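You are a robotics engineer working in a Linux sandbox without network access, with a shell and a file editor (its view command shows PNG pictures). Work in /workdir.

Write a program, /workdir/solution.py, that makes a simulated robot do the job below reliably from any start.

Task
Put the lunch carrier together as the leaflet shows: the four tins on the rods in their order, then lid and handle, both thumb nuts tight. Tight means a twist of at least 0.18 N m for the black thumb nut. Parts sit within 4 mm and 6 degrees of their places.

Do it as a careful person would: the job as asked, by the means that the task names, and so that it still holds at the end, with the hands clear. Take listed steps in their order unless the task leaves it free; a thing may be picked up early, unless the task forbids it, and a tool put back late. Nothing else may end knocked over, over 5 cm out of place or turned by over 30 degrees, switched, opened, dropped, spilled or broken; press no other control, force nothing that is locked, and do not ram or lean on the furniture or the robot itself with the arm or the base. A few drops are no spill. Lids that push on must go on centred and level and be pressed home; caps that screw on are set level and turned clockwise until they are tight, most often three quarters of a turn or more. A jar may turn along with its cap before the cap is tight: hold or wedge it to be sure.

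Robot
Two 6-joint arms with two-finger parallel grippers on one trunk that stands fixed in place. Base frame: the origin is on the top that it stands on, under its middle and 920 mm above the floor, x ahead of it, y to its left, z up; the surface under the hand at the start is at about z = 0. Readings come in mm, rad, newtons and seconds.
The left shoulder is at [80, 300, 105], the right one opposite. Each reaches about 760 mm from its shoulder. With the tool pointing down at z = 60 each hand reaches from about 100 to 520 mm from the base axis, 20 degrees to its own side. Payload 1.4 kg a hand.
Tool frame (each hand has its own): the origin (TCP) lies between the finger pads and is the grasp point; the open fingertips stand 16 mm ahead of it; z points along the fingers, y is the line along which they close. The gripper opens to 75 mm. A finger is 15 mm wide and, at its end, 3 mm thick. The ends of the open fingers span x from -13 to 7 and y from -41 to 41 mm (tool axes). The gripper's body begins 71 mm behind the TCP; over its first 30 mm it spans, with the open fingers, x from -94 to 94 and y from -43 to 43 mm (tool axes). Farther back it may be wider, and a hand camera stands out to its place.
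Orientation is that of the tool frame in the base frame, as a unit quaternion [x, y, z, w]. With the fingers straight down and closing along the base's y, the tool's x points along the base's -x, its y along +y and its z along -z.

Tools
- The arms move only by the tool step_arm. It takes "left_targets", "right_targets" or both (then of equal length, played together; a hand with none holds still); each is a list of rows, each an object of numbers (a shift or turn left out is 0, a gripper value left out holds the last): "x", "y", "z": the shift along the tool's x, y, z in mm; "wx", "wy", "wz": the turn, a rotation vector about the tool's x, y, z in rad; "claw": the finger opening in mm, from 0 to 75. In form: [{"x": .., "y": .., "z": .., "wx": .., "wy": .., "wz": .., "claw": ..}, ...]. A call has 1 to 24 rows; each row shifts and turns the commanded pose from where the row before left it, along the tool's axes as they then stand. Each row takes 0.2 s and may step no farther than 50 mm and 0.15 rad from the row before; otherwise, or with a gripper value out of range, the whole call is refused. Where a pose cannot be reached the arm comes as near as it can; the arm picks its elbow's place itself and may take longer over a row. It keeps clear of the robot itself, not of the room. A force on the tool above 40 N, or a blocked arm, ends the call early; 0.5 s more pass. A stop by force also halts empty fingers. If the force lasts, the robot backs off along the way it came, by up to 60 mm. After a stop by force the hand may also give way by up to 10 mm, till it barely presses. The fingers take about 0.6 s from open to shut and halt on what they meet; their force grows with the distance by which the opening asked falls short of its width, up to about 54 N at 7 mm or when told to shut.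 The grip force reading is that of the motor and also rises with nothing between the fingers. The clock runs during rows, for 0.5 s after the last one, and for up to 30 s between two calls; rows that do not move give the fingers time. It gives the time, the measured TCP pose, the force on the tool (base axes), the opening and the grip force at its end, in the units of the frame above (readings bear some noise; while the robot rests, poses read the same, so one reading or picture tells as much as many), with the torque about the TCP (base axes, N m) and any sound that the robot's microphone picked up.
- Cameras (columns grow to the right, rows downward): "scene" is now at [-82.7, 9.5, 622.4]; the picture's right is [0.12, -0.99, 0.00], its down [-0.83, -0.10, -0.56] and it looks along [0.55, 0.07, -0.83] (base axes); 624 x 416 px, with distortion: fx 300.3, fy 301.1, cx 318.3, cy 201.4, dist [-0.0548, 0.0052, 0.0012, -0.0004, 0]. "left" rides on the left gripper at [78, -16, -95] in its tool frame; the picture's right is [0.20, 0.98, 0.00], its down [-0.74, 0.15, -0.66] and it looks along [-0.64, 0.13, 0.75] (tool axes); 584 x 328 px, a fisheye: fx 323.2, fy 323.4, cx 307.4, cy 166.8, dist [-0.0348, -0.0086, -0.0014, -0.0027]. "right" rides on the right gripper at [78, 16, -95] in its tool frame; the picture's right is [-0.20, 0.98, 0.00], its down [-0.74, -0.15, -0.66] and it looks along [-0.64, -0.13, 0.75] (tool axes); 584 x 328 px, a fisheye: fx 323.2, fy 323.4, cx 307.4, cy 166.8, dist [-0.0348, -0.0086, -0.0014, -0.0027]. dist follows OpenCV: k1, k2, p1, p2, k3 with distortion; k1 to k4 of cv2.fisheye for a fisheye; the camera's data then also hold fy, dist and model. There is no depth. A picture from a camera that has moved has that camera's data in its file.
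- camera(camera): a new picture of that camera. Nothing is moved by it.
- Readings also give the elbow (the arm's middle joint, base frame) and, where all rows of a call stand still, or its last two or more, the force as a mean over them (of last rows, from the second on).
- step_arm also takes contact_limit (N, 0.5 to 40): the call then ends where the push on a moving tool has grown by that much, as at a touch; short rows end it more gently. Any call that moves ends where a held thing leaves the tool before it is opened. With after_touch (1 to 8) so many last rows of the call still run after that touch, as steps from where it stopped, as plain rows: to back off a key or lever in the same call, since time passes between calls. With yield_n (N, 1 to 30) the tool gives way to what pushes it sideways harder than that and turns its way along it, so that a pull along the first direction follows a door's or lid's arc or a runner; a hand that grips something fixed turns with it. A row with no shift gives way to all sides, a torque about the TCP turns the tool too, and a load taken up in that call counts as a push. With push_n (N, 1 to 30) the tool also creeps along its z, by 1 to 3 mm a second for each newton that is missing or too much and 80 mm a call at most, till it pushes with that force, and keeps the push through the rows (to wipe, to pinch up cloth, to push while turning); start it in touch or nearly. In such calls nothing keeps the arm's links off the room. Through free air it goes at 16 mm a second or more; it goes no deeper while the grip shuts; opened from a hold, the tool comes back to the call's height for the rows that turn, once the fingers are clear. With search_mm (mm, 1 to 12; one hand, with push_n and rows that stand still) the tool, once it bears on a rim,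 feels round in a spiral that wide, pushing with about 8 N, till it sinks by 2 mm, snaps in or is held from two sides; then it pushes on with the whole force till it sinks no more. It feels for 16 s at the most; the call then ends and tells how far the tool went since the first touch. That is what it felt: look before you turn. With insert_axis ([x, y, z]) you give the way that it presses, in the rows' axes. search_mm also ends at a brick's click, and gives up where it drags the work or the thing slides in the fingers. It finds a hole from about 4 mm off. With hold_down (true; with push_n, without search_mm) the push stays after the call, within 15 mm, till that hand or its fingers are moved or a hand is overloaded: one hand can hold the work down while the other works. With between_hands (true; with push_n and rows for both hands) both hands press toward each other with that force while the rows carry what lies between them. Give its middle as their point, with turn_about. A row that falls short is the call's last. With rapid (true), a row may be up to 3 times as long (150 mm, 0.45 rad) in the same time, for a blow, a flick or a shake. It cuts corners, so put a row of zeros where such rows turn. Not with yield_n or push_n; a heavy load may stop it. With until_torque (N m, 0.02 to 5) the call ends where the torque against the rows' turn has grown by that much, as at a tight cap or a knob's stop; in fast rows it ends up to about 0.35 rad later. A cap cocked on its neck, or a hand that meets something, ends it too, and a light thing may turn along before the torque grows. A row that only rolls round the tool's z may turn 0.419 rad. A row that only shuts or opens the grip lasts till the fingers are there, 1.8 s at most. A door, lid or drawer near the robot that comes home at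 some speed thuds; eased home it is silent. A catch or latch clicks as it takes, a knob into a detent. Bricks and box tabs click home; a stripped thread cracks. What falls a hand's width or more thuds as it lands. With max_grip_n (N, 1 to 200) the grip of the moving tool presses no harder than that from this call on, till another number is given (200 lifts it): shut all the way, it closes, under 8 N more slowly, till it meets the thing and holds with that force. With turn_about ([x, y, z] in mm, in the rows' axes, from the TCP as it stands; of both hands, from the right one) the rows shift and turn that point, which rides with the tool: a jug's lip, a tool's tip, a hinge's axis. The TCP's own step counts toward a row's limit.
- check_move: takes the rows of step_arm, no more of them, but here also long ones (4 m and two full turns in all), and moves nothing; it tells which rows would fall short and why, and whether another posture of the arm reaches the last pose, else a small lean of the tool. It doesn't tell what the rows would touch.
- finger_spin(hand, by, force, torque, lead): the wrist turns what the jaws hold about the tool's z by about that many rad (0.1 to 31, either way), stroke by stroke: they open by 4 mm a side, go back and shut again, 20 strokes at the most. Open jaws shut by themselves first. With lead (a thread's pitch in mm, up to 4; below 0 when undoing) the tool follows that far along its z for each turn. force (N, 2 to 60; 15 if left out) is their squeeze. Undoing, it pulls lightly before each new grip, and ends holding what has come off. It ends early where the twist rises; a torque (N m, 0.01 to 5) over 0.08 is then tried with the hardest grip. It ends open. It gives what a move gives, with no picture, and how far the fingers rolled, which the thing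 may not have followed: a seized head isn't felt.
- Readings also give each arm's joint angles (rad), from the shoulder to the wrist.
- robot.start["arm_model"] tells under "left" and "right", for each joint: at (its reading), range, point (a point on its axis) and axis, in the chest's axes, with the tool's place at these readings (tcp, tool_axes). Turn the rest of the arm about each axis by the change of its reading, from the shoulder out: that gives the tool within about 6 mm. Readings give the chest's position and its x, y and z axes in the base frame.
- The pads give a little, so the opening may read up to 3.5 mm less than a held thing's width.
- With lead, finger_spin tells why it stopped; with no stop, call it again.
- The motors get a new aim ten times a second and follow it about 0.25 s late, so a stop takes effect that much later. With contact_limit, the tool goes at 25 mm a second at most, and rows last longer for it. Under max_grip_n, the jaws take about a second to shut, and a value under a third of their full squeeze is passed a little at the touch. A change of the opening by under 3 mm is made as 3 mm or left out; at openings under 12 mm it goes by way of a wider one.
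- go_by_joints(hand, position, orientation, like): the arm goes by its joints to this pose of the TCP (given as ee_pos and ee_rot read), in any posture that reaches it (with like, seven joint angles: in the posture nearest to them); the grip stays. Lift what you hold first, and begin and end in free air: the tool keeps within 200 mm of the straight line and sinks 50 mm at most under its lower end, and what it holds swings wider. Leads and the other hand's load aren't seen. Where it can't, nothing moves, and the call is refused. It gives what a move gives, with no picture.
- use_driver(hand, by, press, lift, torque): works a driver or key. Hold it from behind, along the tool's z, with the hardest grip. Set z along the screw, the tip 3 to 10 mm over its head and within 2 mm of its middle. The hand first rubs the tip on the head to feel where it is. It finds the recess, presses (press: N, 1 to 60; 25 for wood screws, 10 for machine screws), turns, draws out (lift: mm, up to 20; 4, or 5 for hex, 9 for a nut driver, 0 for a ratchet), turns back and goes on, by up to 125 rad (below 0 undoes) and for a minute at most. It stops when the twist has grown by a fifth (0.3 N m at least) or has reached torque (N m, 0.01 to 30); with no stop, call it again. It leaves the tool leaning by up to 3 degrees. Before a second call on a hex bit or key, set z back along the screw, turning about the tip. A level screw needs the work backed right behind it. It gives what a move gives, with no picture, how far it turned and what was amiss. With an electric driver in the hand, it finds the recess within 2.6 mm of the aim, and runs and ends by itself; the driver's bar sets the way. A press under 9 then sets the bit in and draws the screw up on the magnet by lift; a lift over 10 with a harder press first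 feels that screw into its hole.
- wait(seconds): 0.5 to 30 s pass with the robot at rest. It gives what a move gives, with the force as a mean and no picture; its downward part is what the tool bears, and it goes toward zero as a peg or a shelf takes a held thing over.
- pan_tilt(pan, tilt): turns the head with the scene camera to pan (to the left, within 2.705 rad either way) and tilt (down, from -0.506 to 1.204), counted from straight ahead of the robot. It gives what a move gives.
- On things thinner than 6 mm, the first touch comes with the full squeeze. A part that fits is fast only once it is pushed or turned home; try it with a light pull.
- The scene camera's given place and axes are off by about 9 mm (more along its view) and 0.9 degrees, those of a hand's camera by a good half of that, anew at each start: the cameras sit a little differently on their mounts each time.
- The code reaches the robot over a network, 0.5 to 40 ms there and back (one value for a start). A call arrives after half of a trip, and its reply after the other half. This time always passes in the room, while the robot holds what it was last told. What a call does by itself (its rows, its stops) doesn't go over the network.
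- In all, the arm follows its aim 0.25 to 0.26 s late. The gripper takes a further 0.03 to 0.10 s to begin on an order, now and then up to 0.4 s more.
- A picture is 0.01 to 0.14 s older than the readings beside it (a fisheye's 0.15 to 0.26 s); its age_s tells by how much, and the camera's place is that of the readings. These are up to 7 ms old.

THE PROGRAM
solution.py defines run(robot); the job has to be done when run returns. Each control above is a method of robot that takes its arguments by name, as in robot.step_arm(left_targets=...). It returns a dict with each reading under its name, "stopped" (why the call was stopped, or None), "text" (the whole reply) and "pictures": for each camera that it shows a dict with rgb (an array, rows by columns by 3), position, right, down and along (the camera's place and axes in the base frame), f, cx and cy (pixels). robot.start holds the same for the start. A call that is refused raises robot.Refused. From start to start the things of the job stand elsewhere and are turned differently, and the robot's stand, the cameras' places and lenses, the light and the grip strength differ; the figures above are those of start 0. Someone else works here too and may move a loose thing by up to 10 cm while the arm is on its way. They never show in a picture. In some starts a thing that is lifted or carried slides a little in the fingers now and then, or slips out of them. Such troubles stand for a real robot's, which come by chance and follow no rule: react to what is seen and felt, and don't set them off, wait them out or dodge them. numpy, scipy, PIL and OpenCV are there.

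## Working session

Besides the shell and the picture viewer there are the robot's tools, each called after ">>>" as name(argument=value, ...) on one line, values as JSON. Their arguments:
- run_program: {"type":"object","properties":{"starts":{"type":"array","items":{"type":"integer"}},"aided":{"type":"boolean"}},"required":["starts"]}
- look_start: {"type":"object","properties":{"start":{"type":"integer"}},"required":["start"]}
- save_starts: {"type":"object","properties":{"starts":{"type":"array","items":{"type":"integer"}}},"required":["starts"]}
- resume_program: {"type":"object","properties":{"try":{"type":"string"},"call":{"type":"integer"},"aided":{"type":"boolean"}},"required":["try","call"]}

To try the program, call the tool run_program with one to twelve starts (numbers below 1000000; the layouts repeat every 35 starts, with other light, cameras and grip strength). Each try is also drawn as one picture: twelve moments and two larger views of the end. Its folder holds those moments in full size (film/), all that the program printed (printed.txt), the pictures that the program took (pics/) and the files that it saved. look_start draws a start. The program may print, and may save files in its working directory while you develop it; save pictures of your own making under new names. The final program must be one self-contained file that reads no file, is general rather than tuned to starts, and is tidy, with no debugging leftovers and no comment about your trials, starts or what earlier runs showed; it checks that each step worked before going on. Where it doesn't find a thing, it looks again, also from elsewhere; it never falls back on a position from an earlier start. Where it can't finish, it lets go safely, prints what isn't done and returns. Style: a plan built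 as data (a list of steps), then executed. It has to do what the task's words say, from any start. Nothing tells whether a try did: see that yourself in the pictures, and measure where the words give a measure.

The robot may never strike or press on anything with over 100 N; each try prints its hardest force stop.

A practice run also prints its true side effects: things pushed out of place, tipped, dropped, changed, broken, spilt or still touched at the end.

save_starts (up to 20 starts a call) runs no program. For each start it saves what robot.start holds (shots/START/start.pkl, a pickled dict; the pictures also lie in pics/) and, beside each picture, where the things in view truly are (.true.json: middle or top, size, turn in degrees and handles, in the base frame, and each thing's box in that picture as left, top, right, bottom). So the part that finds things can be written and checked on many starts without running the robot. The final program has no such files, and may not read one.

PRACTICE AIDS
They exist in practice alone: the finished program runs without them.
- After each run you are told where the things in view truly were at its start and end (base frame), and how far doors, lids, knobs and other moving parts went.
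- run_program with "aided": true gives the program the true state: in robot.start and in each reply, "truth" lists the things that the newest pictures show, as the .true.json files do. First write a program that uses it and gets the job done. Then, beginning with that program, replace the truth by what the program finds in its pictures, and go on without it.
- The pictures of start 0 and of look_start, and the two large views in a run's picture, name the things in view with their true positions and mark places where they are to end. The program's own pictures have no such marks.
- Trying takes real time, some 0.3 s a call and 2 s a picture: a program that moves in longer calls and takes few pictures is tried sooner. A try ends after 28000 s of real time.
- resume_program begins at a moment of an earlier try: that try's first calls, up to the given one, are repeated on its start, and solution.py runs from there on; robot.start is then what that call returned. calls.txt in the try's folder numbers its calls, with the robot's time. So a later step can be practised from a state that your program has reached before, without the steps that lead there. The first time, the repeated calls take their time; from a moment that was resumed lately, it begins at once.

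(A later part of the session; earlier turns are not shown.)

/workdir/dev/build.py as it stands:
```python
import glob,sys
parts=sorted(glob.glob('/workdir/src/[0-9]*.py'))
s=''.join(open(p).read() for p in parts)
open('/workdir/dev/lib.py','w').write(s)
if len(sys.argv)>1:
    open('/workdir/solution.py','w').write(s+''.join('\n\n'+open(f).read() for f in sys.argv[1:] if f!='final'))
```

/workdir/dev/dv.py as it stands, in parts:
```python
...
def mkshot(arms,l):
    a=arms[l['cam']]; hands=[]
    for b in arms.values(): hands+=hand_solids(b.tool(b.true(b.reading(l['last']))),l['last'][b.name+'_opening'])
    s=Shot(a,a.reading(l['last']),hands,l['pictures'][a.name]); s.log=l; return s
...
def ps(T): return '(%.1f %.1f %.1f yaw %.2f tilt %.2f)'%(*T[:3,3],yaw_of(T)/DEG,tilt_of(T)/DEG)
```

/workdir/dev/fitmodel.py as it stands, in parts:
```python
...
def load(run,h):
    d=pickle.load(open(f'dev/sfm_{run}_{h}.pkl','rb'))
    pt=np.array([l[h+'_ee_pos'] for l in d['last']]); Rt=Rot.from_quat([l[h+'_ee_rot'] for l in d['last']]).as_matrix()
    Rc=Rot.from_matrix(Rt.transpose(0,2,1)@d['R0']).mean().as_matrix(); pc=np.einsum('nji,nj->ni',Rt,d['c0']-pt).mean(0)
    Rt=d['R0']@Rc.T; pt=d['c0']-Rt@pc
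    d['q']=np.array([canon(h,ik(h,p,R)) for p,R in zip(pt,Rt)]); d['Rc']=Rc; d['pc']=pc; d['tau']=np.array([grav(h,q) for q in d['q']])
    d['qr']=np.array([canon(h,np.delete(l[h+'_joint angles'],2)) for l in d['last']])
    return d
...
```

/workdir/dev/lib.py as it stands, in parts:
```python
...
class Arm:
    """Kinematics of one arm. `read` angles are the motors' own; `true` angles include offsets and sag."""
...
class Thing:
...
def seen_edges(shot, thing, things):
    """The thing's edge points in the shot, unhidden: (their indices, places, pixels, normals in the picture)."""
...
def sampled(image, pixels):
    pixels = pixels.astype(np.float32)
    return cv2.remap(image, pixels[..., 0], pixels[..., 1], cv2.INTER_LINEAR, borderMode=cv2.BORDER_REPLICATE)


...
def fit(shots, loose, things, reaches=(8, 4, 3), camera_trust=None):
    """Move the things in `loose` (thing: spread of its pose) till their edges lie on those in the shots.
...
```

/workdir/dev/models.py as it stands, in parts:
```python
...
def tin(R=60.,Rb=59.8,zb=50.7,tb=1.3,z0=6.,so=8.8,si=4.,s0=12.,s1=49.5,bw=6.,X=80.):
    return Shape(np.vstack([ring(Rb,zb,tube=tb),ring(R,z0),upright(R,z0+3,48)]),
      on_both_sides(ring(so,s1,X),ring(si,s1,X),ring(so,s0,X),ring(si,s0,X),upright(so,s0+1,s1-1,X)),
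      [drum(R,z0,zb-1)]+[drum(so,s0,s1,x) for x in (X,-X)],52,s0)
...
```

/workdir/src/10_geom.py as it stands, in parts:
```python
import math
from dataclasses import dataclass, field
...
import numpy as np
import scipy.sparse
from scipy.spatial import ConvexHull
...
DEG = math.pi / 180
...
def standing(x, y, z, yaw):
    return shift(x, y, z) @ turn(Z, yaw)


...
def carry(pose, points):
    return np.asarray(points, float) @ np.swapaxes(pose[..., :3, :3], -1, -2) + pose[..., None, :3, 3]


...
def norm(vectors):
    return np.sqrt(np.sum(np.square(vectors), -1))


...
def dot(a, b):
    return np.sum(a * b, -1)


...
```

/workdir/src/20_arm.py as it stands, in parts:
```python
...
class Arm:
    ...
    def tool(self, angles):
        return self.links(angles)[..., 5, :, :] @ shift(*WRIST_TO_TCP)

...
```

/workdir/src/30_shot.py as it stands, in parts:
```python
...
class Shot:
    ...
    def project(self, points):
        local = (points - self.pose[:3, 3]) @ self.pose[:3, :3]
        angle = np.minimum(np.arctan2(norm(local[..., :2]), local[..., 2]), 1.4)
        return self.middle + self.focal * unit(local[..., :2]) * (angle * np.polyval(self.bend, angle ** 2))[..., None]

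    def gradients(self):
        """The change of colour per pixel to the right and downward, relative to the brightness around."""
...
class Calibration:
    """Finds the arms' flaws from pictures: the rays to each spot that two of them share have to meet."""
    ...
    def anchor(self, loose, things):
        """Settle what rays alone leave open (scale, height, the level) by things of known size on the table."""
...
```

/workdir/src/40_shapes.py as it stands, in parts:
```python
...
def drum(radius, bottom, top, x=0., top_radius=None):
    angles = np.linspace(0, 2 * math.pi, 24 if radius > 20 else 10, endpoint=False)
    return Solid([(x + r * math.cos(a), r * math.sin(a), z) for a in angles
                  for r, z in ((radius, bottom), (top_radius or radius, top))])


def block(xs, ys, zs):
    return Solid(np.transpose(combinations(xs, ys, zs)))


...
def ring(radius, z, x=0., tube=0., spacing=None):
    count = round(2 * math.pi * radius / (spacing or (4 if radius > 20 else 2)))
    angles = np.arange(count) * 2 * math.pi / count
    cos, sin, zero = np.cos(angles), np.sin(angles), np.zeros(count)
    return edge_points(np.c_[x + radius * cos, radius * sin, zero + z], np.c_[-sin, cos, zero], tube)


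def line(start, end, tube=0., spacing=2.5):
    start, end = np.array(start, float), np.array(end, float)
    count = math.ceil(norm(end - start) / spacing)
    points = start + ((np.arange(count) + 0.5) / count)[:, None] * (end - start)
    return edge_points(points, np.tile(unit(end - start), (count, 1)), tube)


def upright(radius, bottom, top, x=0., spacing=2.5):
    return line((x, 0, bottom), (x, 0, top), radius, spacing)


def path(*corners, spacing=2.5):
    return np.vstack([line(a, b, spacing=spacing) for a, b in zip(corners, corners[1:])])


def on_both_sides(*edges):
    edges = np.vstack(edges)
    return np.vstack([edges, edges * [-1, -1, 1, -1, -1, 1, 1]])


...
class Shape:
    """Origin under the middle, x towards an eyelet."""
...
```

View /workdir/start0/pics/000_scene.png

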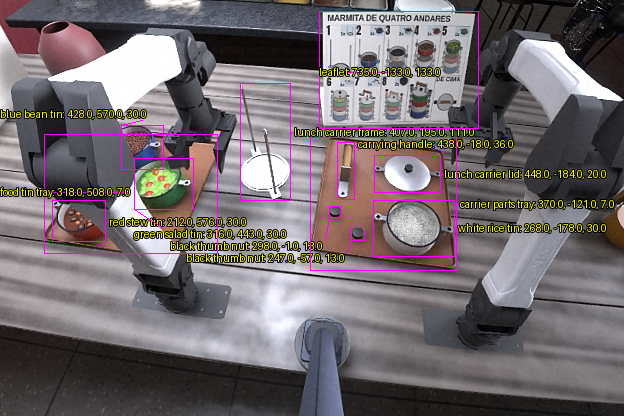

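View /workdir/dev/leaf.png

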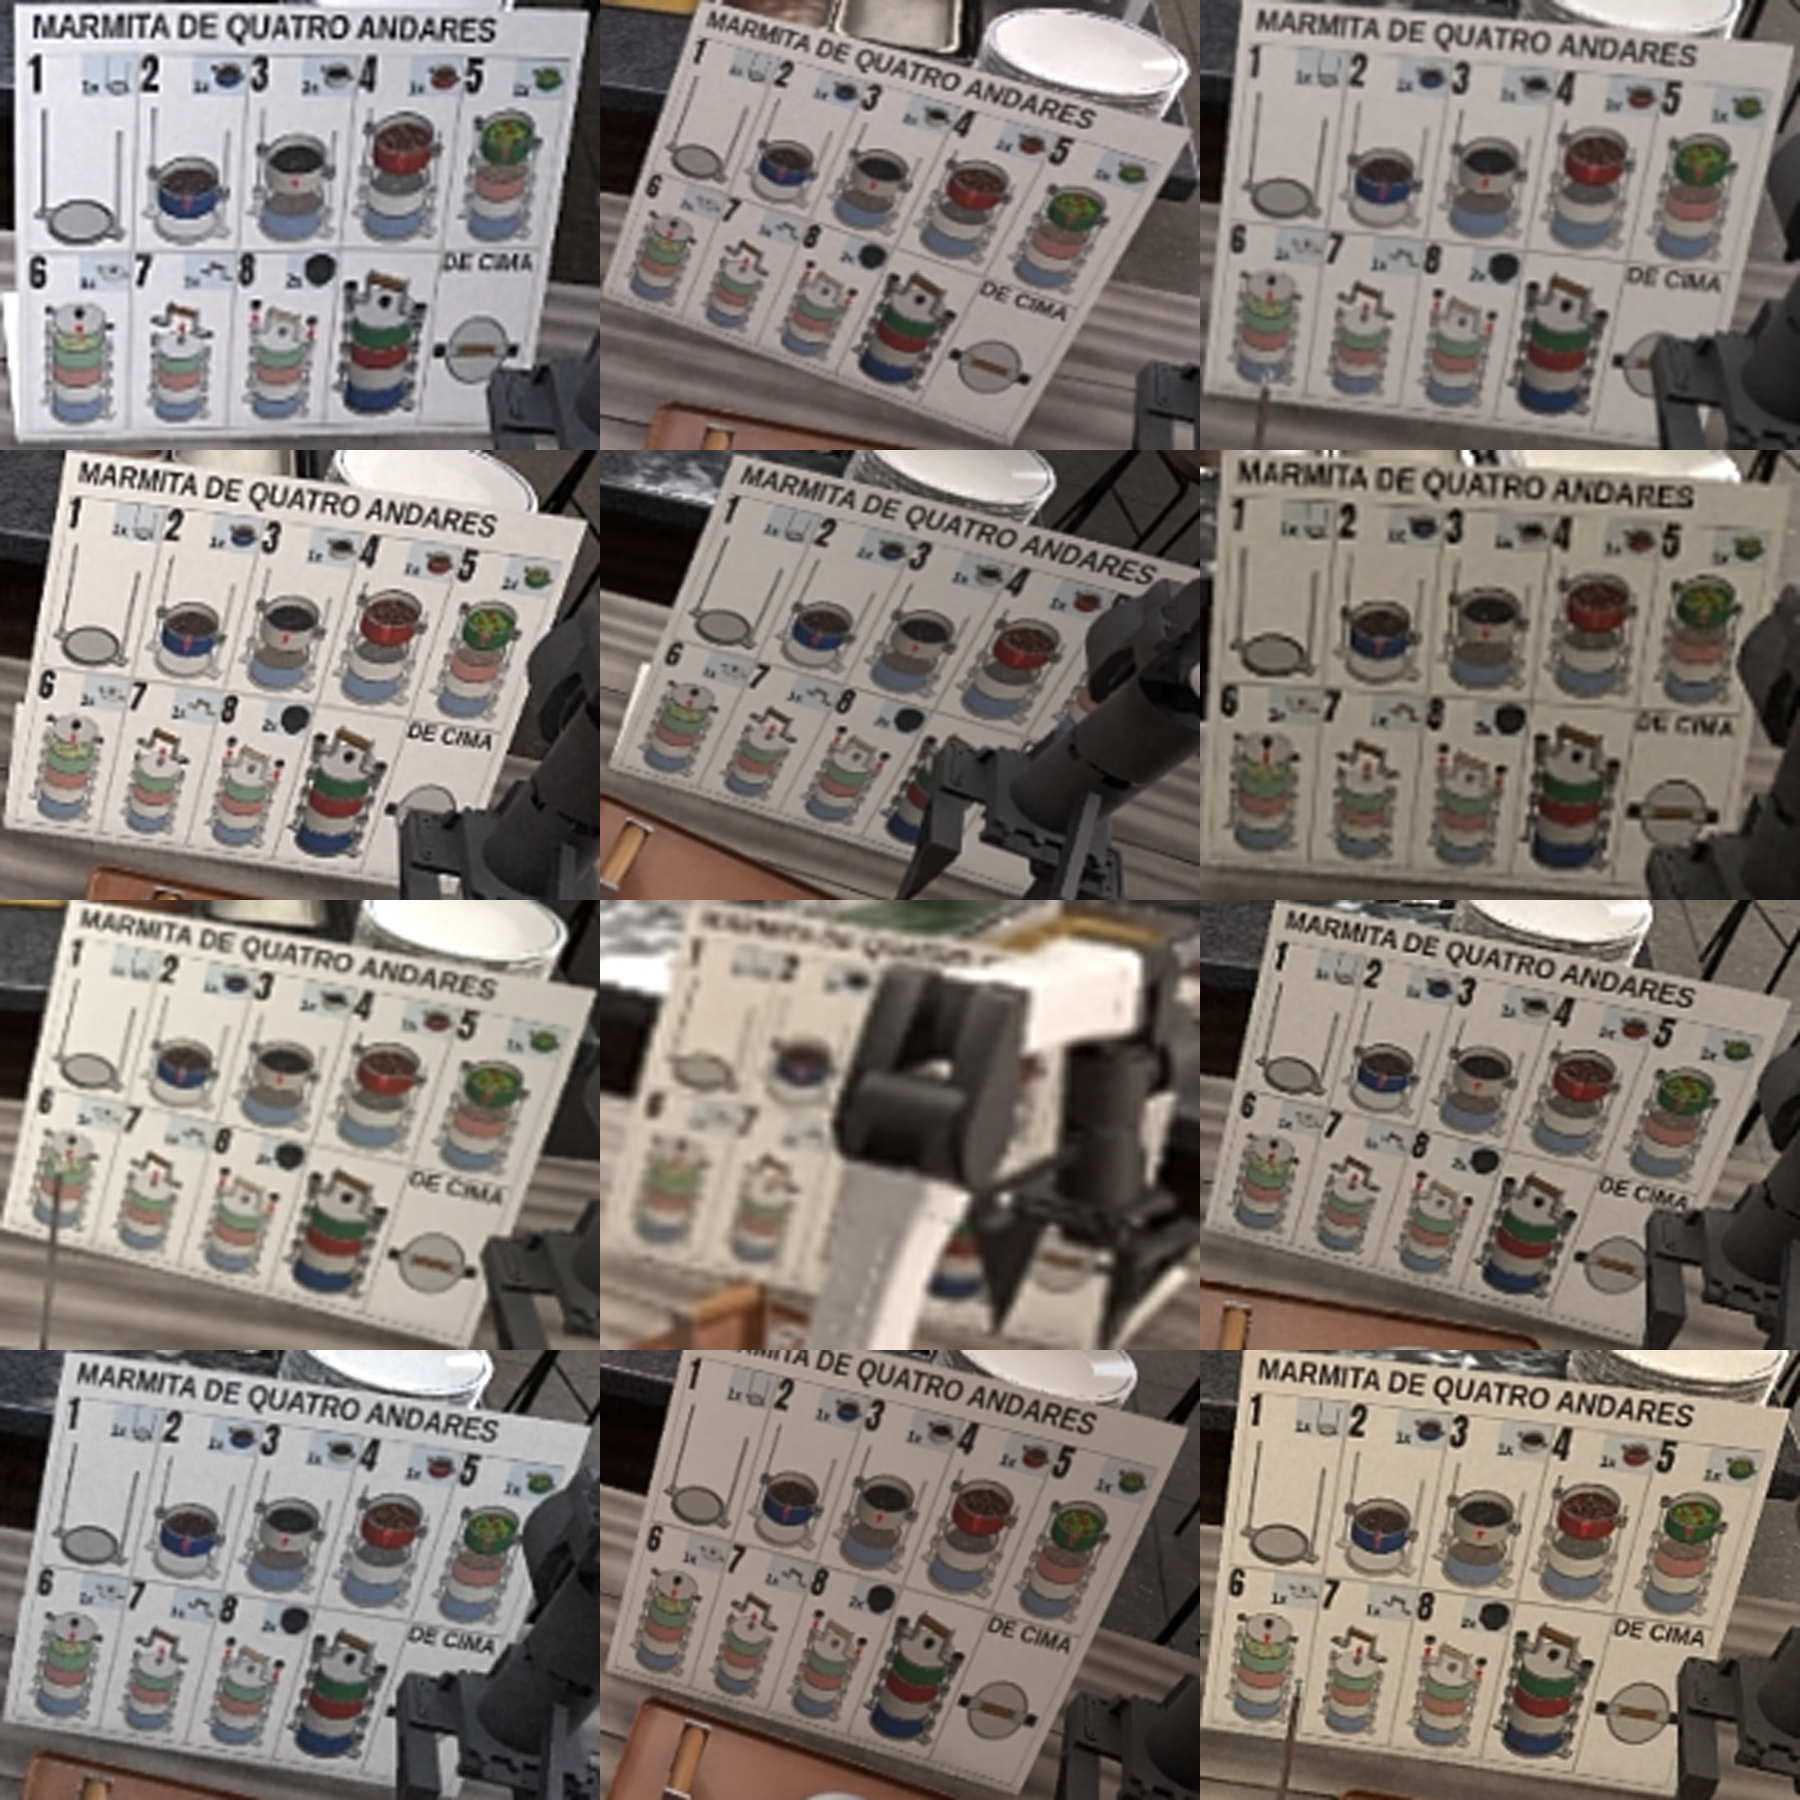

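```bash
cd /workdir && cat >> src/40_shapes.py <<'EOF'
        self.radius = max(norm(solid.points[:, :2]).max() for solid in self.solids)


ROD_X, ROD_TOP, TRAY_FLOOR = 80., 222., 4.
TIN = Shape(
    np.vstack([ring(59.7, 51.7, tube=1.3), ring(60.3, 6.8), upright(60.3, 10, 48)]),
    on_both_sides(ring(8.75, 49.4, ROD_X), ring(4.05, 49.4, ROD_X), ring(8.75, 12, ROD_X), ring(4.05, 12, ROD_X),
                  upright(8.75, 13, 48, ROD_X)),
    [drum(60.3, 6.8, 50.7)] + [drum(8.75, 12, 49.4, x) for x in (ROD_X, -ROD_X)], 53, 12)
FRAME = Shape(
    np.vstack([ring(66, 6.8), ring(59.8, 9.4)]),
    on_both_sides(path((67, 13, 6.8), (93, 13, 6.8), (93, -13, 6.8), (67, -13, 6.8)),
                  upright(2.8, 8, 207, ROD_X, 4), upright(3, 210, 221, ROD_X, 1.5)),
    [drum(66, 0, 6.8), block((-93, 93), (-13, 13), (0, 6.8))] + [drum(2.8, 6.8, ROD_TOP, x) for x in (ROD_X, -ROD_X)],
    ROD_TOP)
LID = Shape(
    np.vstack([ring(62, 9.5), ring(10.5, 31), ring(10.5, 21.5), upright(10.5, 22.5, 30)]),
    on_both_sides(ring(8.85, 15, ROD_X), ring(4, 15, ROD_X), ring(8.85, 7, ROD_X),
                  line((63, 6, 14), (72, 6, 14)), line((63, -6, 14), (72, -6, 14))),
    [drum(62, 8.5, 16, top_radius=20), drum(10.5, 16, 31)] + [drum(8.85, 7, 15, x) for x in (ROD_X, -ROD_X)], 31, 7)
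HANDLE = Shape(
    line((-30, 0, 53.3), (30, 0, 53.3), 9.8),
    on_both_sides(ring(11.85, 7.2, ROD_X), ring(4, 7.2, ROD_X),
                  path((74, 12, 6.3), (40, 12, 6.3), (40, 12, 63), (40, -12, 63), (40, -12, 6.3), (74, -12, 6.3))),
    [block((-40, 40), (-7, 7), (46, 60))] + [block((39 * side, 41 * side), (-12, 12), (0, 63)) for side in (1, -1)]
    + [block((41 * side, 88 * side), (-9, 9), (0, 6)) for side in (1, -1)], 63, 0)
NUT = Shape(
    np.vstack([ring(13.5, 18), ring(13.5, 8.8), upright(13.5, 10, 17, spacing=1.5)]),
    np.vstack([ring(8.5, 1), upright(8.5, 2, 8, spacing=1.5)]),
    [drum(13.5, 8.8, 18), drum(8.5, 0, 8.8)], 18)
TRAY_HALF = np.array([164., 178.5])
TRAY = Shape(
    on_both_sides(line((164, -158, 14.5), (164, 158, 14.5), spacing=8),
                  line((-144, 178.5, 14.5), (144, 178.5, 14.5), spacing=8)),
    np.zeros((0, 7)),
    [block((-164, 164), (-178, 178), (0, TRAY_FLOOR))]
    + [block((156 * side, 163 * side), (-178, 178), (0, 14)) for side in (1, -1)]
    + [block((-164, 164), (170 * side, 177 * side), (0, 14)) for side in (1, -1)], 14.5)
EOF
cat > src/60_find.py <<'EOF'


# ---------------------------------------------------------------- finding things on the table

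CELL = 2.
WORK_AREA = (0., 700., -620., 820.)
LEVEL = 1e-5


class GroundPlan:
    """Many pictures laid over each other on level planes: what lies at a plane's height stands out there."""

    def __init__(self, shots, area):
        self.shots, self.corner, self.kept = shots, np.array(area[::2]), {}
        self.size = tuple(8 * math.ceil((high - low) / CELL / 8) for low, high in (area[:2], area[2:]))
        self.fields = [self.edge_field(shot) for shot in shots]

    @staticmethod
    def edge_field(shot):
        """Per pixel: the structure tensor of its edge, and whether no hand covers it."""
        by_x, by_y = shot.gradients()
        tensor = np.dstack([dot(by_x, by_x), dot(by_x, by_y), dot(by_y, by_y)])
        tensor /= tensor[..., :1] + tensor[..., 2:] + 0.05 ** 2
        free = np.pad(np.ones(np.array(by_x.shape[:2]) - 4, np.float32), 2)
        for pose, solid in shot.hands:
            points = carry(pose, solid.points)
            if dot(points - shot.pose[:3, 3], shot.pose[:3, 2]).min() > 10:
                cv2.fillConvexPoly(free, cv2.convexHull(shot.project(points).round().astype(np.int32)), 0)
        return np.dstack([cv2.GaussianBlur(tensor, (0, 0), 1.2), free])

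    def place(self, cell):
        return self.corner + CELL * np.asarray(cell)

    def pixel_maps(self, shot, height):
        """Where each cell shows in the shot, and how that changes along x and y."""
        x, y = np.meshgrid(*[low + CELL * (np.arange(0, n, 8) + 3.5) for low, n in zip(self.corner, self.size)],
                           indexing="ij")
        pixels = shot.project(np.dstack([x, y, np.full_like(x, height)])).astype(np.float32)
        return [cv2.resize(grid, self.size[::-1]) for grid in (pixels, *np.gradient(pixels, axis=(0, 1)))]

    def edges(self, height):
        """Per cell the mean edge as a complex number: its strength, and twice the angle of its normal."""
        if height not in self.kept:
            total, seen = np.zeros(self.size, np.complex64), np.ones(self.size, np.float32)
            for shot, edge_field in zip(self.shots, self.fields):
                pixels, by_x, by_y = self.pixel_maps(shot, height)
                values = sampled(edge_field, pixels)
                at = values[..., 3] > 0.9
                (xx, xy, yy, _), (u, v) = values[at].T, (by_x[at] + 1j * by_y[at]).T
                doubled = xx * u * u + 2 * xy * u * v + yy * v * v
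                size = xx * abs(u) ** 2 + 2 * xy * (u * v.conj()).real + yy * abs(v) ** 2
                weight = np.minimum(np.abs((u * v.conj()).imag) / (8 * CELL) ** 2, 1)
                total[at] += weight * doubled * (xx + yy) / (size + 1e-6)
                seen[at] += weight
            self.kept[height] = scipy.fft.fft2(total / seen)
        return self.kept[height]

    def brightness(self, height):
        layers = []
        for shot, edge_field in zip(self.shots, self.fields):
            grey, pixels = shot.rgb.mean(2, dtype=np.float32), self.pixel_maps(shot, height)[0]
            layers.append([sampled(image, pixels) for image in (np.log((grey + 10) / (np.median(grey) + 10))
                                                                * edge_field[..., 3], edge_field[..., 3].copy())])
        total, seen = np.sum(layers, 0)
        return total / (seen + 0.5)

    def match(self, edges, foot, yaws):
        """Per cell: how well the level ones of these edges match at the best of the yaws, and that yaw."""
        edges = edges[np.abs(edges[:, 5]) < 0.1]
        heights = 2 * np.round((foot + edges[:, 2]) / 2)
        best, best_yaw = np.full(self.size, -1.), np.zeros(self.size)
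        for yaw in yaws:
            tangents = (edges[:, 3] + 1j * edges[:, 4]) * np.exp(1j * yaw)
            points = ((edges[:, 0] + 1j * edges[:, 1]) * np.exp(1j * yaw) + 1j * tangents * edges[:, 6]) / CELL
            spectrum = 0
            for height in set(heights):
                template, at = np.zeros(self.size, np.complex64), heights == height
                np.add.at(template, (points[at].real.round().astype(int), points[at].imag.round().astype(int)),
                          -tangents[at] ** 2)
                spectrum = spectrum + self.edges(height) * scipy.fft.fft2(template).conj()
            score = scipy.fft.ifft2(spectrum).real / len(edges)
            best_yaw[score > best], best = yaw, np.maximum(best, score)
        return best, best_yaw

    def peaks(self, score, count, apart, taken=()):
        """The cells of the highest scores, some way apart, and outside the things that are taken."""
        places, score, cells = self.place(np.dstack(np.indices(self.size))), score.copy(), []
        for thing in taken:
            score[norm(places - thing.pose[:2, 3]) < min(62., 0.75 * thing.shape.radius + 10)] = -np.inf
        for _ in range(count):
            cells.append(np.unravel_index(score.argmax(), self.size))
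            score[norm(places - self.place(cells[-1])) < apart] = -np.inf
        return cells

    def guesses(self, shape, foot, count, taken=()):
        """Likely poses of a shape whose foot is at that height."""
        if shape is NUT:
            light = self.brightness(foot + 14)
            score = np.minimum(cv2.erode(cv2.GaussianBlur(cv2.dilate(light, np.ones((13, 13))), (0, 0), 2), None), 0.3)
            score, yaw = score - cv2.dilate(light, np.ones((7, 7))), np.zeros(self.size)
            score = score * np.maximum(self.match(shape.body, foot, [0])[0], 0)
        else:
            score, yaw = self.match(shape.edges, foot, np.arange(0, math.pi, 5 / shape.radius))
        return [standing(*self.place(cell), foot, yaw[cell]) for cell in self.peaks(score, count, 25, taken)]


def standing_spread(across, up=0.3):
    return np.array([LEVEL, LEVEL, across / 80, across, across, up])


def best_shots(shots, thing, things, count):
    worth = [len(seen_edges(shot, thing, things)[0]) / norm(shot.pose[:3, 3] - thing.pose[:3, 3]) for shot in shots]
    return [copy.copy(shots[i]) for i in np.argsort(worth)[::-1][:count] if worth[i] > 0]


def wall_colour(shots, tin, things):
    """The colour of a tin's outside, as the logarithms of red, green and blue over the pictures' own means."""
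    wall, colours = Shape(ring(61, 28), np.zeros((0, 7)), TIN.solids, 0), []
    for shot in shots:
        pixels = seen_edges(shot, Thing("", wall, tin.pose), things)[2]
        if len(pixels):
            colours.append(np.log((sampled(shot.rgb, pixels[None])[0] + 8.) / (shot.rgb.mean((0, 1)) + 8)))
    return np.median(np.vstack(colours), 0) if colours else np.zeros(3)


def colour_name(colour):
    tint = colour - colour.mean()
    strongest = np.argmax(2 * tint - np.sort(tint)[1])
    return ("red", "green", "blue")[strongest] if np.ptp(tint) > 0.4 else "white"
EOF
sed -i 's/^import math$/import copy\nimport math/; s/^import scipy.sparse$/import scipy.fft\nimport scipy.sparse/' src/10_geom.py
python3 dev/build.py
cat > dev/t7.py <<'EOF'
from dv import *
from t2 import align
for run in ('005_start3','005_start5','005_start42'):
    L=pickle.load(open(f'runs/{run}/log.pkl','rb'))
    arms={'left':Arm('left'),'right':Arm('right')}; E=[]
    for a in arms: E+=[l for l in L if l['cam']==a and l['tag']=='cal'][1::4]
    shots=[mkshot(arms,l) for l in E]
    if run=='005_start3':
        for s in shots: print(s.arm.name,s.read/DEG,s.arm.tool(s.read)[:3,3])
    C=Calibration(list(arms.values()),shots)
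    for s,l in zip(shots,E): s.hands=mkshot(arms,l).hands
    T={}
    for l in L:
        for t in l.get('truth',[]):
            if t['name'].split()[-1] in ('tin','frame','lid','handle','nut','tray'): T[t['name'],round(t['centre'][0]/20) if 'nut' in t['name'] else 0]=t
    print(run,[(k[0][-12:],*t['centre'][:2],t['yaw']) for k,t in T.items()])
    t0=time.time(); P=GroundPlan(shots,WORK_AREA); feet=np.arange(-12,21,4.)
    S=np.array([P.match(TIN.body[TIN.body[:,2]>50],f,[0])[0] for f in feet]); cells=P.peaks(S.max(0),6,100)
    for c in cells: print('  rim',P.place(c),feet[S[:,c[0],c[1]].argmax()],'%.3f'%S.max(0)[c])
    print('%.1fs'%(time.time()-t0))
    tins=[Thing('tin',Shape(TIN.body,TIN.ends[:0],TIN.solids[:1],53),standing(*P.place(c),4,0)) for c in cells[:4]]
    C.anchor({t:standing_spread(8) for t in tins},tins)
    for s,l in zip(shots,E): s.hands=mkshot(arms,l).hands
    for t in tins: c=wall_colour(shots,t,tins); print('  ',ps(t.pose),np.array(t.support),c,colour_name(c))
    P=GroundPlan(shots,WORK_AREA); things=[]
    for name,shape,foot,n in (('tin',TIN,4,4),('frame',FRAME,0,1),('lid',LID,4,1),('handle',HANDLE,4,1),('nut',NUT,4,2),('tray',TRAY,0,2)):
        t0=time.time(); G=P.guesses(shape,foot,n+3,things if shape is not TRAY else ()); t1=time.time(); new=[]
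        for g in G:
            t=Thing(name,shape,g); B=best_shots(shots,t,things+[t],8)
            if B: fit(B,{t:standing_spread(3)},things+[t],(6,3))
            new.append(t); print('   ',name,ps(g),ps(t.pose),np.array(t.support))
        things+=new[:n]; print('  %.1fs %.1fs'%(t1-t0,time.time()-t1))
EOF
python3 dev/t7.py
```

```text
left [-27.7  -39.69 129.54  55.29 -13.41   9.14] [218.98 180.61 149.16]
left [ 28.01  12.36  88.12  64.15 -23.59 -28.32] [408.16 388.1  156.79]
left [ 43.04 -11.56 105.66  52.73 -16.4   -9.25] [320.39 469.6  188.4 ]
left [-20.9   -4.75 102.76  51.6    1.61  87.9 ] [421.69 213.92 186.37]
left [-33.62  -5.08  72.74  72.72   3.16 -14.  ] [326.49 121.06 304.04]
left [21.9  29.01 67.21 71.61 20.44 40.74] [410.41 532.51 147.05]
left [ -9.4    7.5  105.83  31.12  12.07  61.45] [485.2  303.16 126.69]
left [ -2.62  32.02  63.3   61.09  21.89 -37.35] [533.99 315.66 133.58]
left [ 49.66  13.23  65.33  74.99 -13.27  19.07] [323.1  572.41 236.75]
left [ 28.94  13.16  89.25  75.93 -25.03 -41.29] [374.04 363.11 154.76]
left [ 29.92 -26.13 119.07  78.67 -26.55  94.68] [242.56 364.48 150.15]
right [-48.51  19.01  64.85  68.36  28.47  46.55] [ 413.37 -537.4   245.01]
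right [ 13.55   6.31  96.44  45.54  -5.53 -63.36] [ 469.92 -257.97  160.94]
right [-43.23  27.23  52.95  66.52  -0.5   20.67] [ 411.78 -611.38  217.11]
right [-24.46 -27.34 120.74  48.11  12.16 -93.79] [ 331.77 -432.25  194.27]
right [-32.36  -4.49  87.29  77.57   0.77   4.37] [ 294.65 -442.06  217.41]
right [ 25.86  -1.4  107.32  33.27 -22.37  94.36] [ 454.99 -133.84  176.55]
right [-28.48  -4.13 107.8   56.26  -9.43 -64.47] [ 305.08 -508.55  144.72]
right [-38.81 -21.87 118.79  51.28   7.31 -81.07] [ 276.21 -502.04  168.63]
right [-37.23 -36.63 103.45  74.81  25.9  -78.91] [ 246.03 -398.86  273.13]
right [-11.22  21.18  50.38  68.12   7.63  37.57] [ 515.27 -340.67  283.62]
right [-19.32  24.96  82.91  38.86 -39.09 -82.07] [ 461.65 -587.84  176.18]
005_start3 [('arrier frame', 400.0, 87.0, -151.0), ('lue bean tin', 486.0, 464.0, -100.0), ('ite rice tin', 312.0, -276.0, -93.0), ('red stew tin', 274.0, 504.0, -103.0), ('en salad tin', 355.0, 356.0, -101.0), (' carrier lid', 492.0, -277.0, -87.0), ('rying handle', 478.0, -112.0, 0.0), ('ck thumb nut', 338.0, -98.0, 90.0), ('ck thumb nut', 288.0, -156.0, 90.0), ('r parts tray', 412.0, -217.0, -90.0), ('ood tin tray', 367.0, 420.0, -101.0)]
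  rim [494. 456.] -4.0 0.508
  rim [364. 352.] -4.0 0.494
  rim [ 312. -280.] 0.0 0.422
  rim [282. 502.] -4.0 0.380
  rim [ 426. -324.] 16.0 0.167
  rim [312. 186.] 20.0 0.125
2.2s
   (494.5 457.7 4.0 yaw 2.21 tilt 0.00) [0.71 0.  ] [-0.59 -0.31  0.09] blue
   (363.4 352.1 3.9 yaw 2.00 tilt 0.00) [0.65 0.  ] [-0.44 -0.37 -0.8 ] green
   (312.1 -280.9 4.0 yaw -0.99 tilt 0.00) [0.74 0.  ] [0.13 0.1  0.08] white
   (283.1 501.5 4.0 yaw -2.48 tilt 0.00) [0.53 0.  ] [ 0.1  -0.74 -0.94] red
    tin (362.0 352.0 4.0 yaw 77.47 tilt 0.00) (363.1 351.8 3.9 yaw 78.10 tilt 0.00) [0.67 0.48]
    tin (494.0 458.0 4.0 yaw 80.70 tilt 0.00) (494.3 457.6 4.0 yaw 79.80 tilt 0.00) [0.71 0.48]
    tin (312.0 -280.0 4.0 yaw 87.15 tilt 0.00) (312.2 -280.7 3.9 yaw 86.00 tilt 0.00) [0.76 0.44]
    tin (284.0 500.0 4.0 yaw 77.47 tilt 0.00) (282.9 501.3 4.1 yaw 76.12 tilt 0.00) [0.57 0.62]
    tin (494.0 -284.0 4.0 yaw 93.61 tilt 0.00) (492.4 -284.3 4.1 yaw 92.27 tilt 0.00) [0.23 0.22]
    tin (404.0 82.0 4.0 yaw 77.47 tilt 0.00) (405.7 83.0 3.9 yaw 76.95 tilt 0.00) [0.29 0.14]
    tin (282.0 526.0 4.0 yaw 32.28 tilt 0.00) (282.2 525.9 4.0 yaw 32.33 tilt 0.00) [0.22 0.12]
  1.1s 0.4s
    frame (404.0 82.0 0.0 yaw 27.46 tilt 0.00) (405.1 82.2 0.0 yaw 28.25 tilt 0.00) [0.74 0.69]
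    frame (496.0 -284.0 0.0 yaw 88.47 tilt 0.00) (494.7 -285.3 0.5 yaw 88.69 tilt 0.00) [0.44 0.12]
    frame (280.0 -334.0 0.0 yaw 115.93 tilt 0.00) (282.2 -333.2 0.0 yaw 116.00 tilt 0.00) [0.2  0.13]
    frame (520.0 -448.0 0.0 yaw 94.57 tilt 0.00) (521.3 -450.2 -0.2 yaw 94.46 tilt 0.00) [0.23 0.16]
  0.5s 0.4s
    lid (492.0 -284.0 4.0 yaw 93.50 tilt 0.00) (491.6 -284.4 3.9 yaw 91.84 tilt 0.00) [0.67 0.51]
    lid (528.0 -274.0 4.0 yaw 119.30 tilt 0.00) (529.7 -273.5 4.0 yaw 120.28 tilt 0.00) [0.21 0.34]
    lid (298.0 326.0 4.0 yaw 38.69 tilt 0.00) (297.4 324.8 4.0 yaw 38.53 tilt 0.00) [0.1  0.11]
    lid (288.0 366.0 4.0 yaw 116.07 tilt 0.00) (288.6 366.0 4.0 yaw 115.95 tilt 0.00) [0.08 0.06]
  1.5s 0.3s
    handle (480.0 -120.0 4.0 yaw 178.12 tilt 0.00) (479.6 -118.6 3.8 yaw 178.87 tilt 0.00) [0.7  0.65]
    handle (244.0 -288.0 4.0 yaw 90.68 tilt 0.00) (245.7 -288.3 4.1 yaw 89.13 tilt 0.00) [0.38 0.27]
    handle (642.0 286.0 4.0 yaw 87.44 tilt 0.00) (639.9 285.6 3.8 yaw 86.38 tilt 0.00) [0.55 0.22]
    handle (674.0 312.0 4.0 yaw 80.96 tilt 0.00) (671.5 311.1 4.1 yaw 83.00 tilt 0.00) [0.41 0.26]
  0.8s 0.4s
    nut (338.0 -90.0 4.0 yaw 0.00 tilt 0.00) (337.4 -94.8 4.2 yaw -0.00 tilt 0.00) [0.32 0.19]
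    nut (672.0 -266.0 4.0 yaw 0.00 tilt 0.00) (674.1 -266.9 3.9 yaw 0.00 tilt 0.00) [0.25 0.09]
    nut (312.0 446.0 4.0 yaw 0.00 tilt 0.00) (311.6 446.3 4.0 yaw -0.00 tilt 0.00) [0.08 0.  ]
    nut (246.0 -368.0 4.0 yaw 0.00 tilt 0.00) (246.5 -368.9 4.0 yaw 0.00 tilt 0.00) [0.28 0.19]
    nut (314.0 416.0 4.0 yaw 0.00 tilt 0.00) (315.7 416.3 4.0 yaw 0.00 tilt 0.00) [0.08 0.  ]
  0.4s 0.3s
    tray (412.0 -222.0 0.0 yaw 88.77 tilt 0.00) (411.7 -222.4 -0.0 yaw 89.34 tilt 0.00) [0.89 0.  ]
    tray (376.0 416.0 0.0 yaw 78.12 tilt 0.00) (375.5 416.1 -0.1 yaw 78.43 tilt 0.00) [0.88 0.  ]
    tray (434.0 404.0 0.0 yaw 79.30 tilt 0.00) (434.1 404.2 -0.1 yaw 78.69 tilt 0.00) [0.46 0.  ]
    tray (438.0 -224.0 0.0 yaw 88.77 tilt 0.00) (437.6 -222.1 0.1 yaw 88.95 tilt 0.00) [0.55 0.  ]
    tray (404.0 410.0 0.0 yaw 79.30 tilt 0.00) (405.7 409.6 0.0 yaw 78.70 tilt 0.00) [0.5 0. ]
  0.5s 0.4s
005_start5 [('arrier frame', 355.0, 94.0, -6.0), ('lue bean tin', 500.0, 483.0, -84.0), ('ite rice tin', 271.0, -277.0, -102.0), ('red stew tin', 284.0, 464.0, -87.0), ('en salad tin', 403.0, 344.0, -85.0), (' carrier lid', 448.0, -306.0, -96.0), ('rying handle', 460.0, -141.0, -9.0), ('ck thumb nut', 324.0, -105.0, 81.0), ('ck thumb nut', 265.0, -154.0, 81.0), ('r parts tray', 379.0, -234.0, -99.0), ('ood tin tray', 398.0, 409.0, -85.0)]
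  rim [416. 334.] -4.0 0.530
  rim [514. 470.] -4.0 0.478
  rim [300. 456.] -4.0 0.434
  rim [ 274. -284.] 0.0 0.296
  rim [ 418. -314.] -12.0 0.135
  rim [274. 268.] -12.0 0.120
1.5s
   (417.1 333.8 3.8 yaw -2.15 tilt 0.00) [0.64 0.  ] [-0.7  -0.26 -0.64] green
   (515.3 471.1 4.0 yaw -0.32 tilt 0.00) [0.64 0.  ] [-0.87 -0.61 -0.23] blue
   (299.5 455.9 4.2 yaw 9.77 tilt 0.00) [0.62 0.  ] [ 0.12 -0.73 -1.  ] red
   (273.1 -284.1 4.0 yaw 0.92 tilt 0.00) [0.66 0.  ] [0.28 0.28 0.28] white
    tin (416.0 334.0 4.0 yaw 93.61 tilt 0.00) (416.9 333.5 4.0 yaw 93.85 tilt 0.00) [0.65 0.49]
    tin (516.0 470.0 4.0 yaw 93.61 tilt 0.00) (515.4 470.8 4.0 yaw 95.28 tilt 0.00) [0.66 0.45]
    tin (300.0 456.0 4.0 yaw 90.38 tilt 0.00) (299.6 455.7 4.1 yaw 91.87 tilt 0.00) [0.63 0.57]
    tin (274.0 -284.0 4.0 yaw 77.47 tilt 0.00) (273.0 -284.0 4.0 yaw 76.74 tilt 0.00) [0.69 0.52]
    tin (452.0 -316.0 4.0 yaw 83.93 tilt 0.00) (451.2 -316.0 4.2 yaw 82.83 tilt 0.00) [0.17 0.15]
    tin (450.0 344.0 4.0 yaw 119.43 tilt 0.00) (450.2 343.7 4.0 yaw 118.81 tilt 0.00) [0.12 0.31]
    tin (392.0 326.0 4.0 yaw 112.98 tilt 0.00) (391.5 326.5 4.0 yaw 112.84 tilt 0.00) [0.18 0.26]
  0.9s 0.5s
    frame (454.0 -316.0 0.0 yaw 82.37 tilt 0.00) (451.3 -316.7 0.3 yaw 82.50 tilt 0.00) [0.5  0.11]
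    frame (364.0 86.0 0.0 yaw 170.84 tilt 0.00) (364.2 84.8 -0.0 yaw 172.27 tilt 0.00) [0.75 0.8 ]
    frame (266.0 -448.0 0.0 yaw 88.47 tilt 0.00) (265.1 -448.2 0.1 yaw 88.76 tilt 0.00) [0.21 0.1 ]
    frame (566.0 508.0 0.0 yaw 30.51 tilt 0.00) (560.9 505.2 -0.1 yaw 31.70 tilt 0.00) [0.39 0.12]
  0.4s 0.3s
    lid (366.0 88.0 4.0 yaw 174.11 tilt 0.00) (366.8 86.3 4.0 yaw 175.83 tilt 0.00) [0.43 0.25]
    lid (514.0 -176.0 4.0 yaw 48.36 tilt 0.00) (514.3 -178.3 4.0 yaw 47.51 tilt 0.00) [0.16 0.39]
    lid (384.0 -212.0 4.0 yaw 161.21 tilt 0.00) (384.7 -211.0 4.1 yaw 161.09 tilt 0.00) [0.12 0.51]
    lid (444.0 -476.0 4.0 yaw 93.50 tilt 0.00) (444.4 -475.7 4.0 yaw 93.20 tilt 0.00) [0.13 0.29]
  1.3s 0.3s
    handle (464.0 -152.0 4.0 yaw 168.40 tilt 0.00) (465.2 -151.7 3.9 yaw 169.62 tilt 0.00) [0.85 0.77]
    handle (536.0 -246.0 4.0 yaw 84.20 tilt 0.00) (534.8 -245.7 4.0 yaw 83.92 tilt 0.00) [0.31 0.25]
    handle (536.0 -280.0 4.0 yaw 77.73 tilt 0.00) (536.7 -277.7 4.0 yaw 79.27 tilt 0.00) [0.26 0.2 ]
    handle (312.0 -498.0 4.0 yaw 90.68 tilt 0.00) (312.6 -498.9 3.9 yaw 90.45 tilt 0.00) [0.3  0.16]
  0.7s 0.4s
    nut (262.0 -174.0 4.0 yaw 0.00 tilt 0.00) (266.2 -175.0 4.0 yaw -0.00 tilt 0.00) [0.45 0.03]
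    nut (330.0 -114.0 4.0 yaw 0.00 tilt 0.00) (329.8 -113.7 4.0 yaw 0.00 tilt 0.00) [0.78 0.43]
    nut (702.0 -264.0 4.0 yaw 0.00 tilt 0.00) (700.6 -261.7 3.8 yaw 0.00 tilt 0.00) [0.23 0.07]
    nut (440.0 -242.0 4.0 yaw 0.00 tilt 0.00) (438.3 -243.0 4.0 yaw 0.00 tilt 0.00) [0.23 0.03]
    nut (508.0 -420.0 4.0 yaw 0.00 tilt 0.00) (507.4 -419.9 4.0 yaw 0.00 tilt 0.00) [0.24 0.12]
  0.4s 0.3s
    tray (382.0 -244.0 0.0 yaw 79.30 tilt 0.00) (381.5 -244.1 -0.0 yaw 79.60 tilt 0.00) [0.93 0.  ]
    tray (412.0 398.0 0.0 yaw 93.51 tilt 0.00) (411.7 399.3 0.0 yaw 94.07 tilt 0.00) [0.9 0. ]
    tray (408.0 -248.0 0.0 yaw 79.30 tilt 0.00) (404.7 -247.3 -0.2 yaw 79.66 tilt 0.00) [0.58 0.  ]
    tray (456.0 402.0 0.0 yaw 93.51 tilt 0.00) (457.4 402.2 -0.0 yaw 93.97 tilt 0.00) [0.53 0.  ]
    tray (436.0 -254.0 0.0 yaw 79.30 tilt 0.00) (433.7 -251.9 -0.0 yaw 80.46 tilt 0.00) [0.51 0.  ]
  0.5s 0.4s
005_start42 [('arrier frame', 406.0, 222.0, 40.0), ('lue bean tin', 443.0, 594.0, -87.0), ('ite rice tin', 249.0, -159.0, -101.0), ('red stew tin', 227.0, 587.0, -90.0), ('en salad tin', 339.0, 460.0, -88.0), (' carrier lid', 456.0, -137.0, -93.0), ('rying handle', 434.0, -17.0, -8.0), ('ck thumb nut', 297.0, 14.0, 82.0), ('ck thumb nut', 240.0, -36.0, 82.0), ('r parts tray', 356.0, -113.0, -98.0), ('ood tin tray', 337.0, 525.0, -88.0)]
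  rim [334. 460.] -4.0 0.601
  rim [438. 592.] -4.0 0.499
  rim [222. 584.] 0.0 0.409
  rim [ 434. -122.] -12.0 0.172
  rim [216. 466.] 0.0 0.120
  rim [ 244. -384.] 4.0 0.116
1.7s
   (332.4 459.1 4.0 yaw 4.22 tilt 0.00) [0.64 0.  ] [-0.6  -0.25 -0.6 ] white
   (436.7 592.3 3.8 yaw -1.85 tilt 0.00) [0.71 0.  ] [-0.75 -0.53 -0.08] blue
   (220.0 586.2 4.2 yaw 2.12 tilt 0.00) [0.72 0.  ] [ 0.04 -0.77 -1.  ] red
   (442.3 -129.3 3.8 yaw 0.50 tilt 0.00) [0.12 0.  ] [0.16 0.03 0.1 ] white
    tin (332.0 458.0 4.0 yaw 90.38 tilt 0.00) (332.4 459.0 4.1 yaw 91.63 tilt 0.00) [0.65 0.57]
    tin (436.0 592.0 4.0 yaw 93.61 tilt 0.00) (436.7 592.4 3.9 yaw 93.08 tilt 0.00) [0.73 0.48]
    tin (220.0 586.0 4.0 yaw 90.38 tilt 0.00) (220.4 585.9 4.1 yaw 89.45 tilt 0.00) [0.73 0.49]
    tin (306.0 454.0 4.0 yaw 109.75 tilt 0.00) (306.8 454.0 4.1 yaw 110.47 tilt 0.00) [0.13 0.3 ]
    tin (358.0 464.0 4.0 yaw 109.75 tilt 0.00) (356.7 463.1 4.1 yaw 109.14 tilt 0.00) [0.11 0.28]
    tin (324.0 434.0 4.0 yaw 54.87 tilt 0.00) (323.6 434.4 4.0 yaw 55.13 tilt 0.00) [0.18 0.12]
    tin (354.0 300.0 4.0 yaw 103.29 tilt 0.00) (351.9 300.6 4.1 yaw 102.32 tilt 0.00) [0.12 0.47]
  1.0s 0.6s
    frame (398.0 220.0 0.0 yaw 39.66 tilt 0.00) (399.0 220.7 -0.1 yaw 39.82 tilt 0.00) [0.75 0.69]
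    frame (454.0 -146.0 0.0 yaw 88.47 tilt 0.00) (455.0 -147.2 -0.2 yaw 87.45 tilt 0.00) [0.26 0.07]
    frame (462.0 422.0 0.0 yaw 51.86 tilt 0.00) (459.3 422.6 0.1 yaw 53.14 tilt 0.00) [0.21 0.07]
    frame (262.0 300.0 0.0 yaw 149.49 tilt 0.00) (262.9 299.3 0.1 yaw 149.14 tilt 0.00) [0.19 0.09]
  0.5s 0.4s
    lid (448.0 -142.0 4.0 yaw 87.06 tilt 0.00) (447.8 -139.6 4.5 yaw 87.04 tilt 0.00) [0.59 0.49]
    lid (420.0 -182.0 4.0 yaw 96.73 tilt 0.00) (418.7 -184.2 4.3 yaw 95.25 tilt 0.00) [0.33 0.05]
    lid (196.0 444.0 4.0 yaw 70.93 tilt 0.00) (195.8 443.2 4.0 yaw 70.25 tilt 0.00) [0.07 0.18]
    lid (212.0 416.0 4.0 yaw 35.47 tilt 0.00) (213.6 416.8 4.1 yaw 33.75 tilt 0.00) [0.14 0.12]
  1.5s 0.3s
    handle (148.0 344.0 4.0 yaw 90.68 tilt 0.00) (149.1 344.8 4.0 yaw 91.18 tilt 0.00) [0.41 0.27]
    handle (148.0 370.0 4.0 yaw 90.68 tilt 0.00) (147.5 369.0 4.0 yaw 90.04 tilt 0.00) [0.4  0.23]
    handle (308.0 782.0 4.0 yaw 90.68 tilt 0.00) (310.0 783.3 3.9 yaw 92.23 tilt 0.00) [0.31 0.32]
    handle (300.0 266.0 4.0 yaw 84.20 tilt 0.00) (299.2 268.2 3.9 yaw 83.31 tilt 0.00) [0.37 0.23]
  0.8s 0.3s
    nut (634.0 -96.0 4.0 yaw 0.00 tilt 0.00) (640.4 -95.8 3.9 yaw 0.00 tilt 0.00) [0.21 0.1 ]
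    nut (396.0 460.0 4.0 yaw 0.00 tilt 0.00) (394.3 460.5 4.0 yaw -0.00 tilt 0.00) [0.54 0.  ]
    nut (352.0 284.0 4.0 yaw 0.00 tilt 0.00) (352.5 283.5 4.1 yaw 0.00 tilt 0.00) [0.21 0.22]
    nut (492.0 -196.0 4.0 yaw 0.00 tilt 0.00) (492.0 -195.7 4.0 yaw 0.00 tilt 0.00) [0.1  0.08]
    nut (632.0 212.0 4.0 yaw 0.00 tilt 0.00) (630.2 212.7 4.0 yaw 0.00 tilt 0.00) [0.26 0.12]
  0.4s 0.3s
    tray (330.0 524.0 0.0 yaw 92.32 tilt 0.00) (330.7 524.2 -0.1 yaw 91.70 tilt 0.00) [0.9 0. ]
    tray (356.0 524.0 0.0 yaw 92.32 tilt 0.00) (358.3 524.8 -0.1 yaw 91.68 tilt 0.00) [0.58 0.  ]
    tray (318.0 196.0 0.0 yaw 91.14 tilt 0.00) (320.9 196.2 0.0 yaw 91.62 tilt 0.00) [0.86 0.  ]
    tray (442.0 526.0 0.0 yaw 91.14 tilt 0.00) (440.9 527.6 -0.2 yaw 91.68 tilt 0.00) [0.52 0.  ]
    tray (400.0 526.0 0.0 yaw 91.14 tilt 0.00) (398.4 526.4 -0.2 yaw 91.71 tilt 0.00) [0.51 0.  ]
  0.6s 0.4s
```

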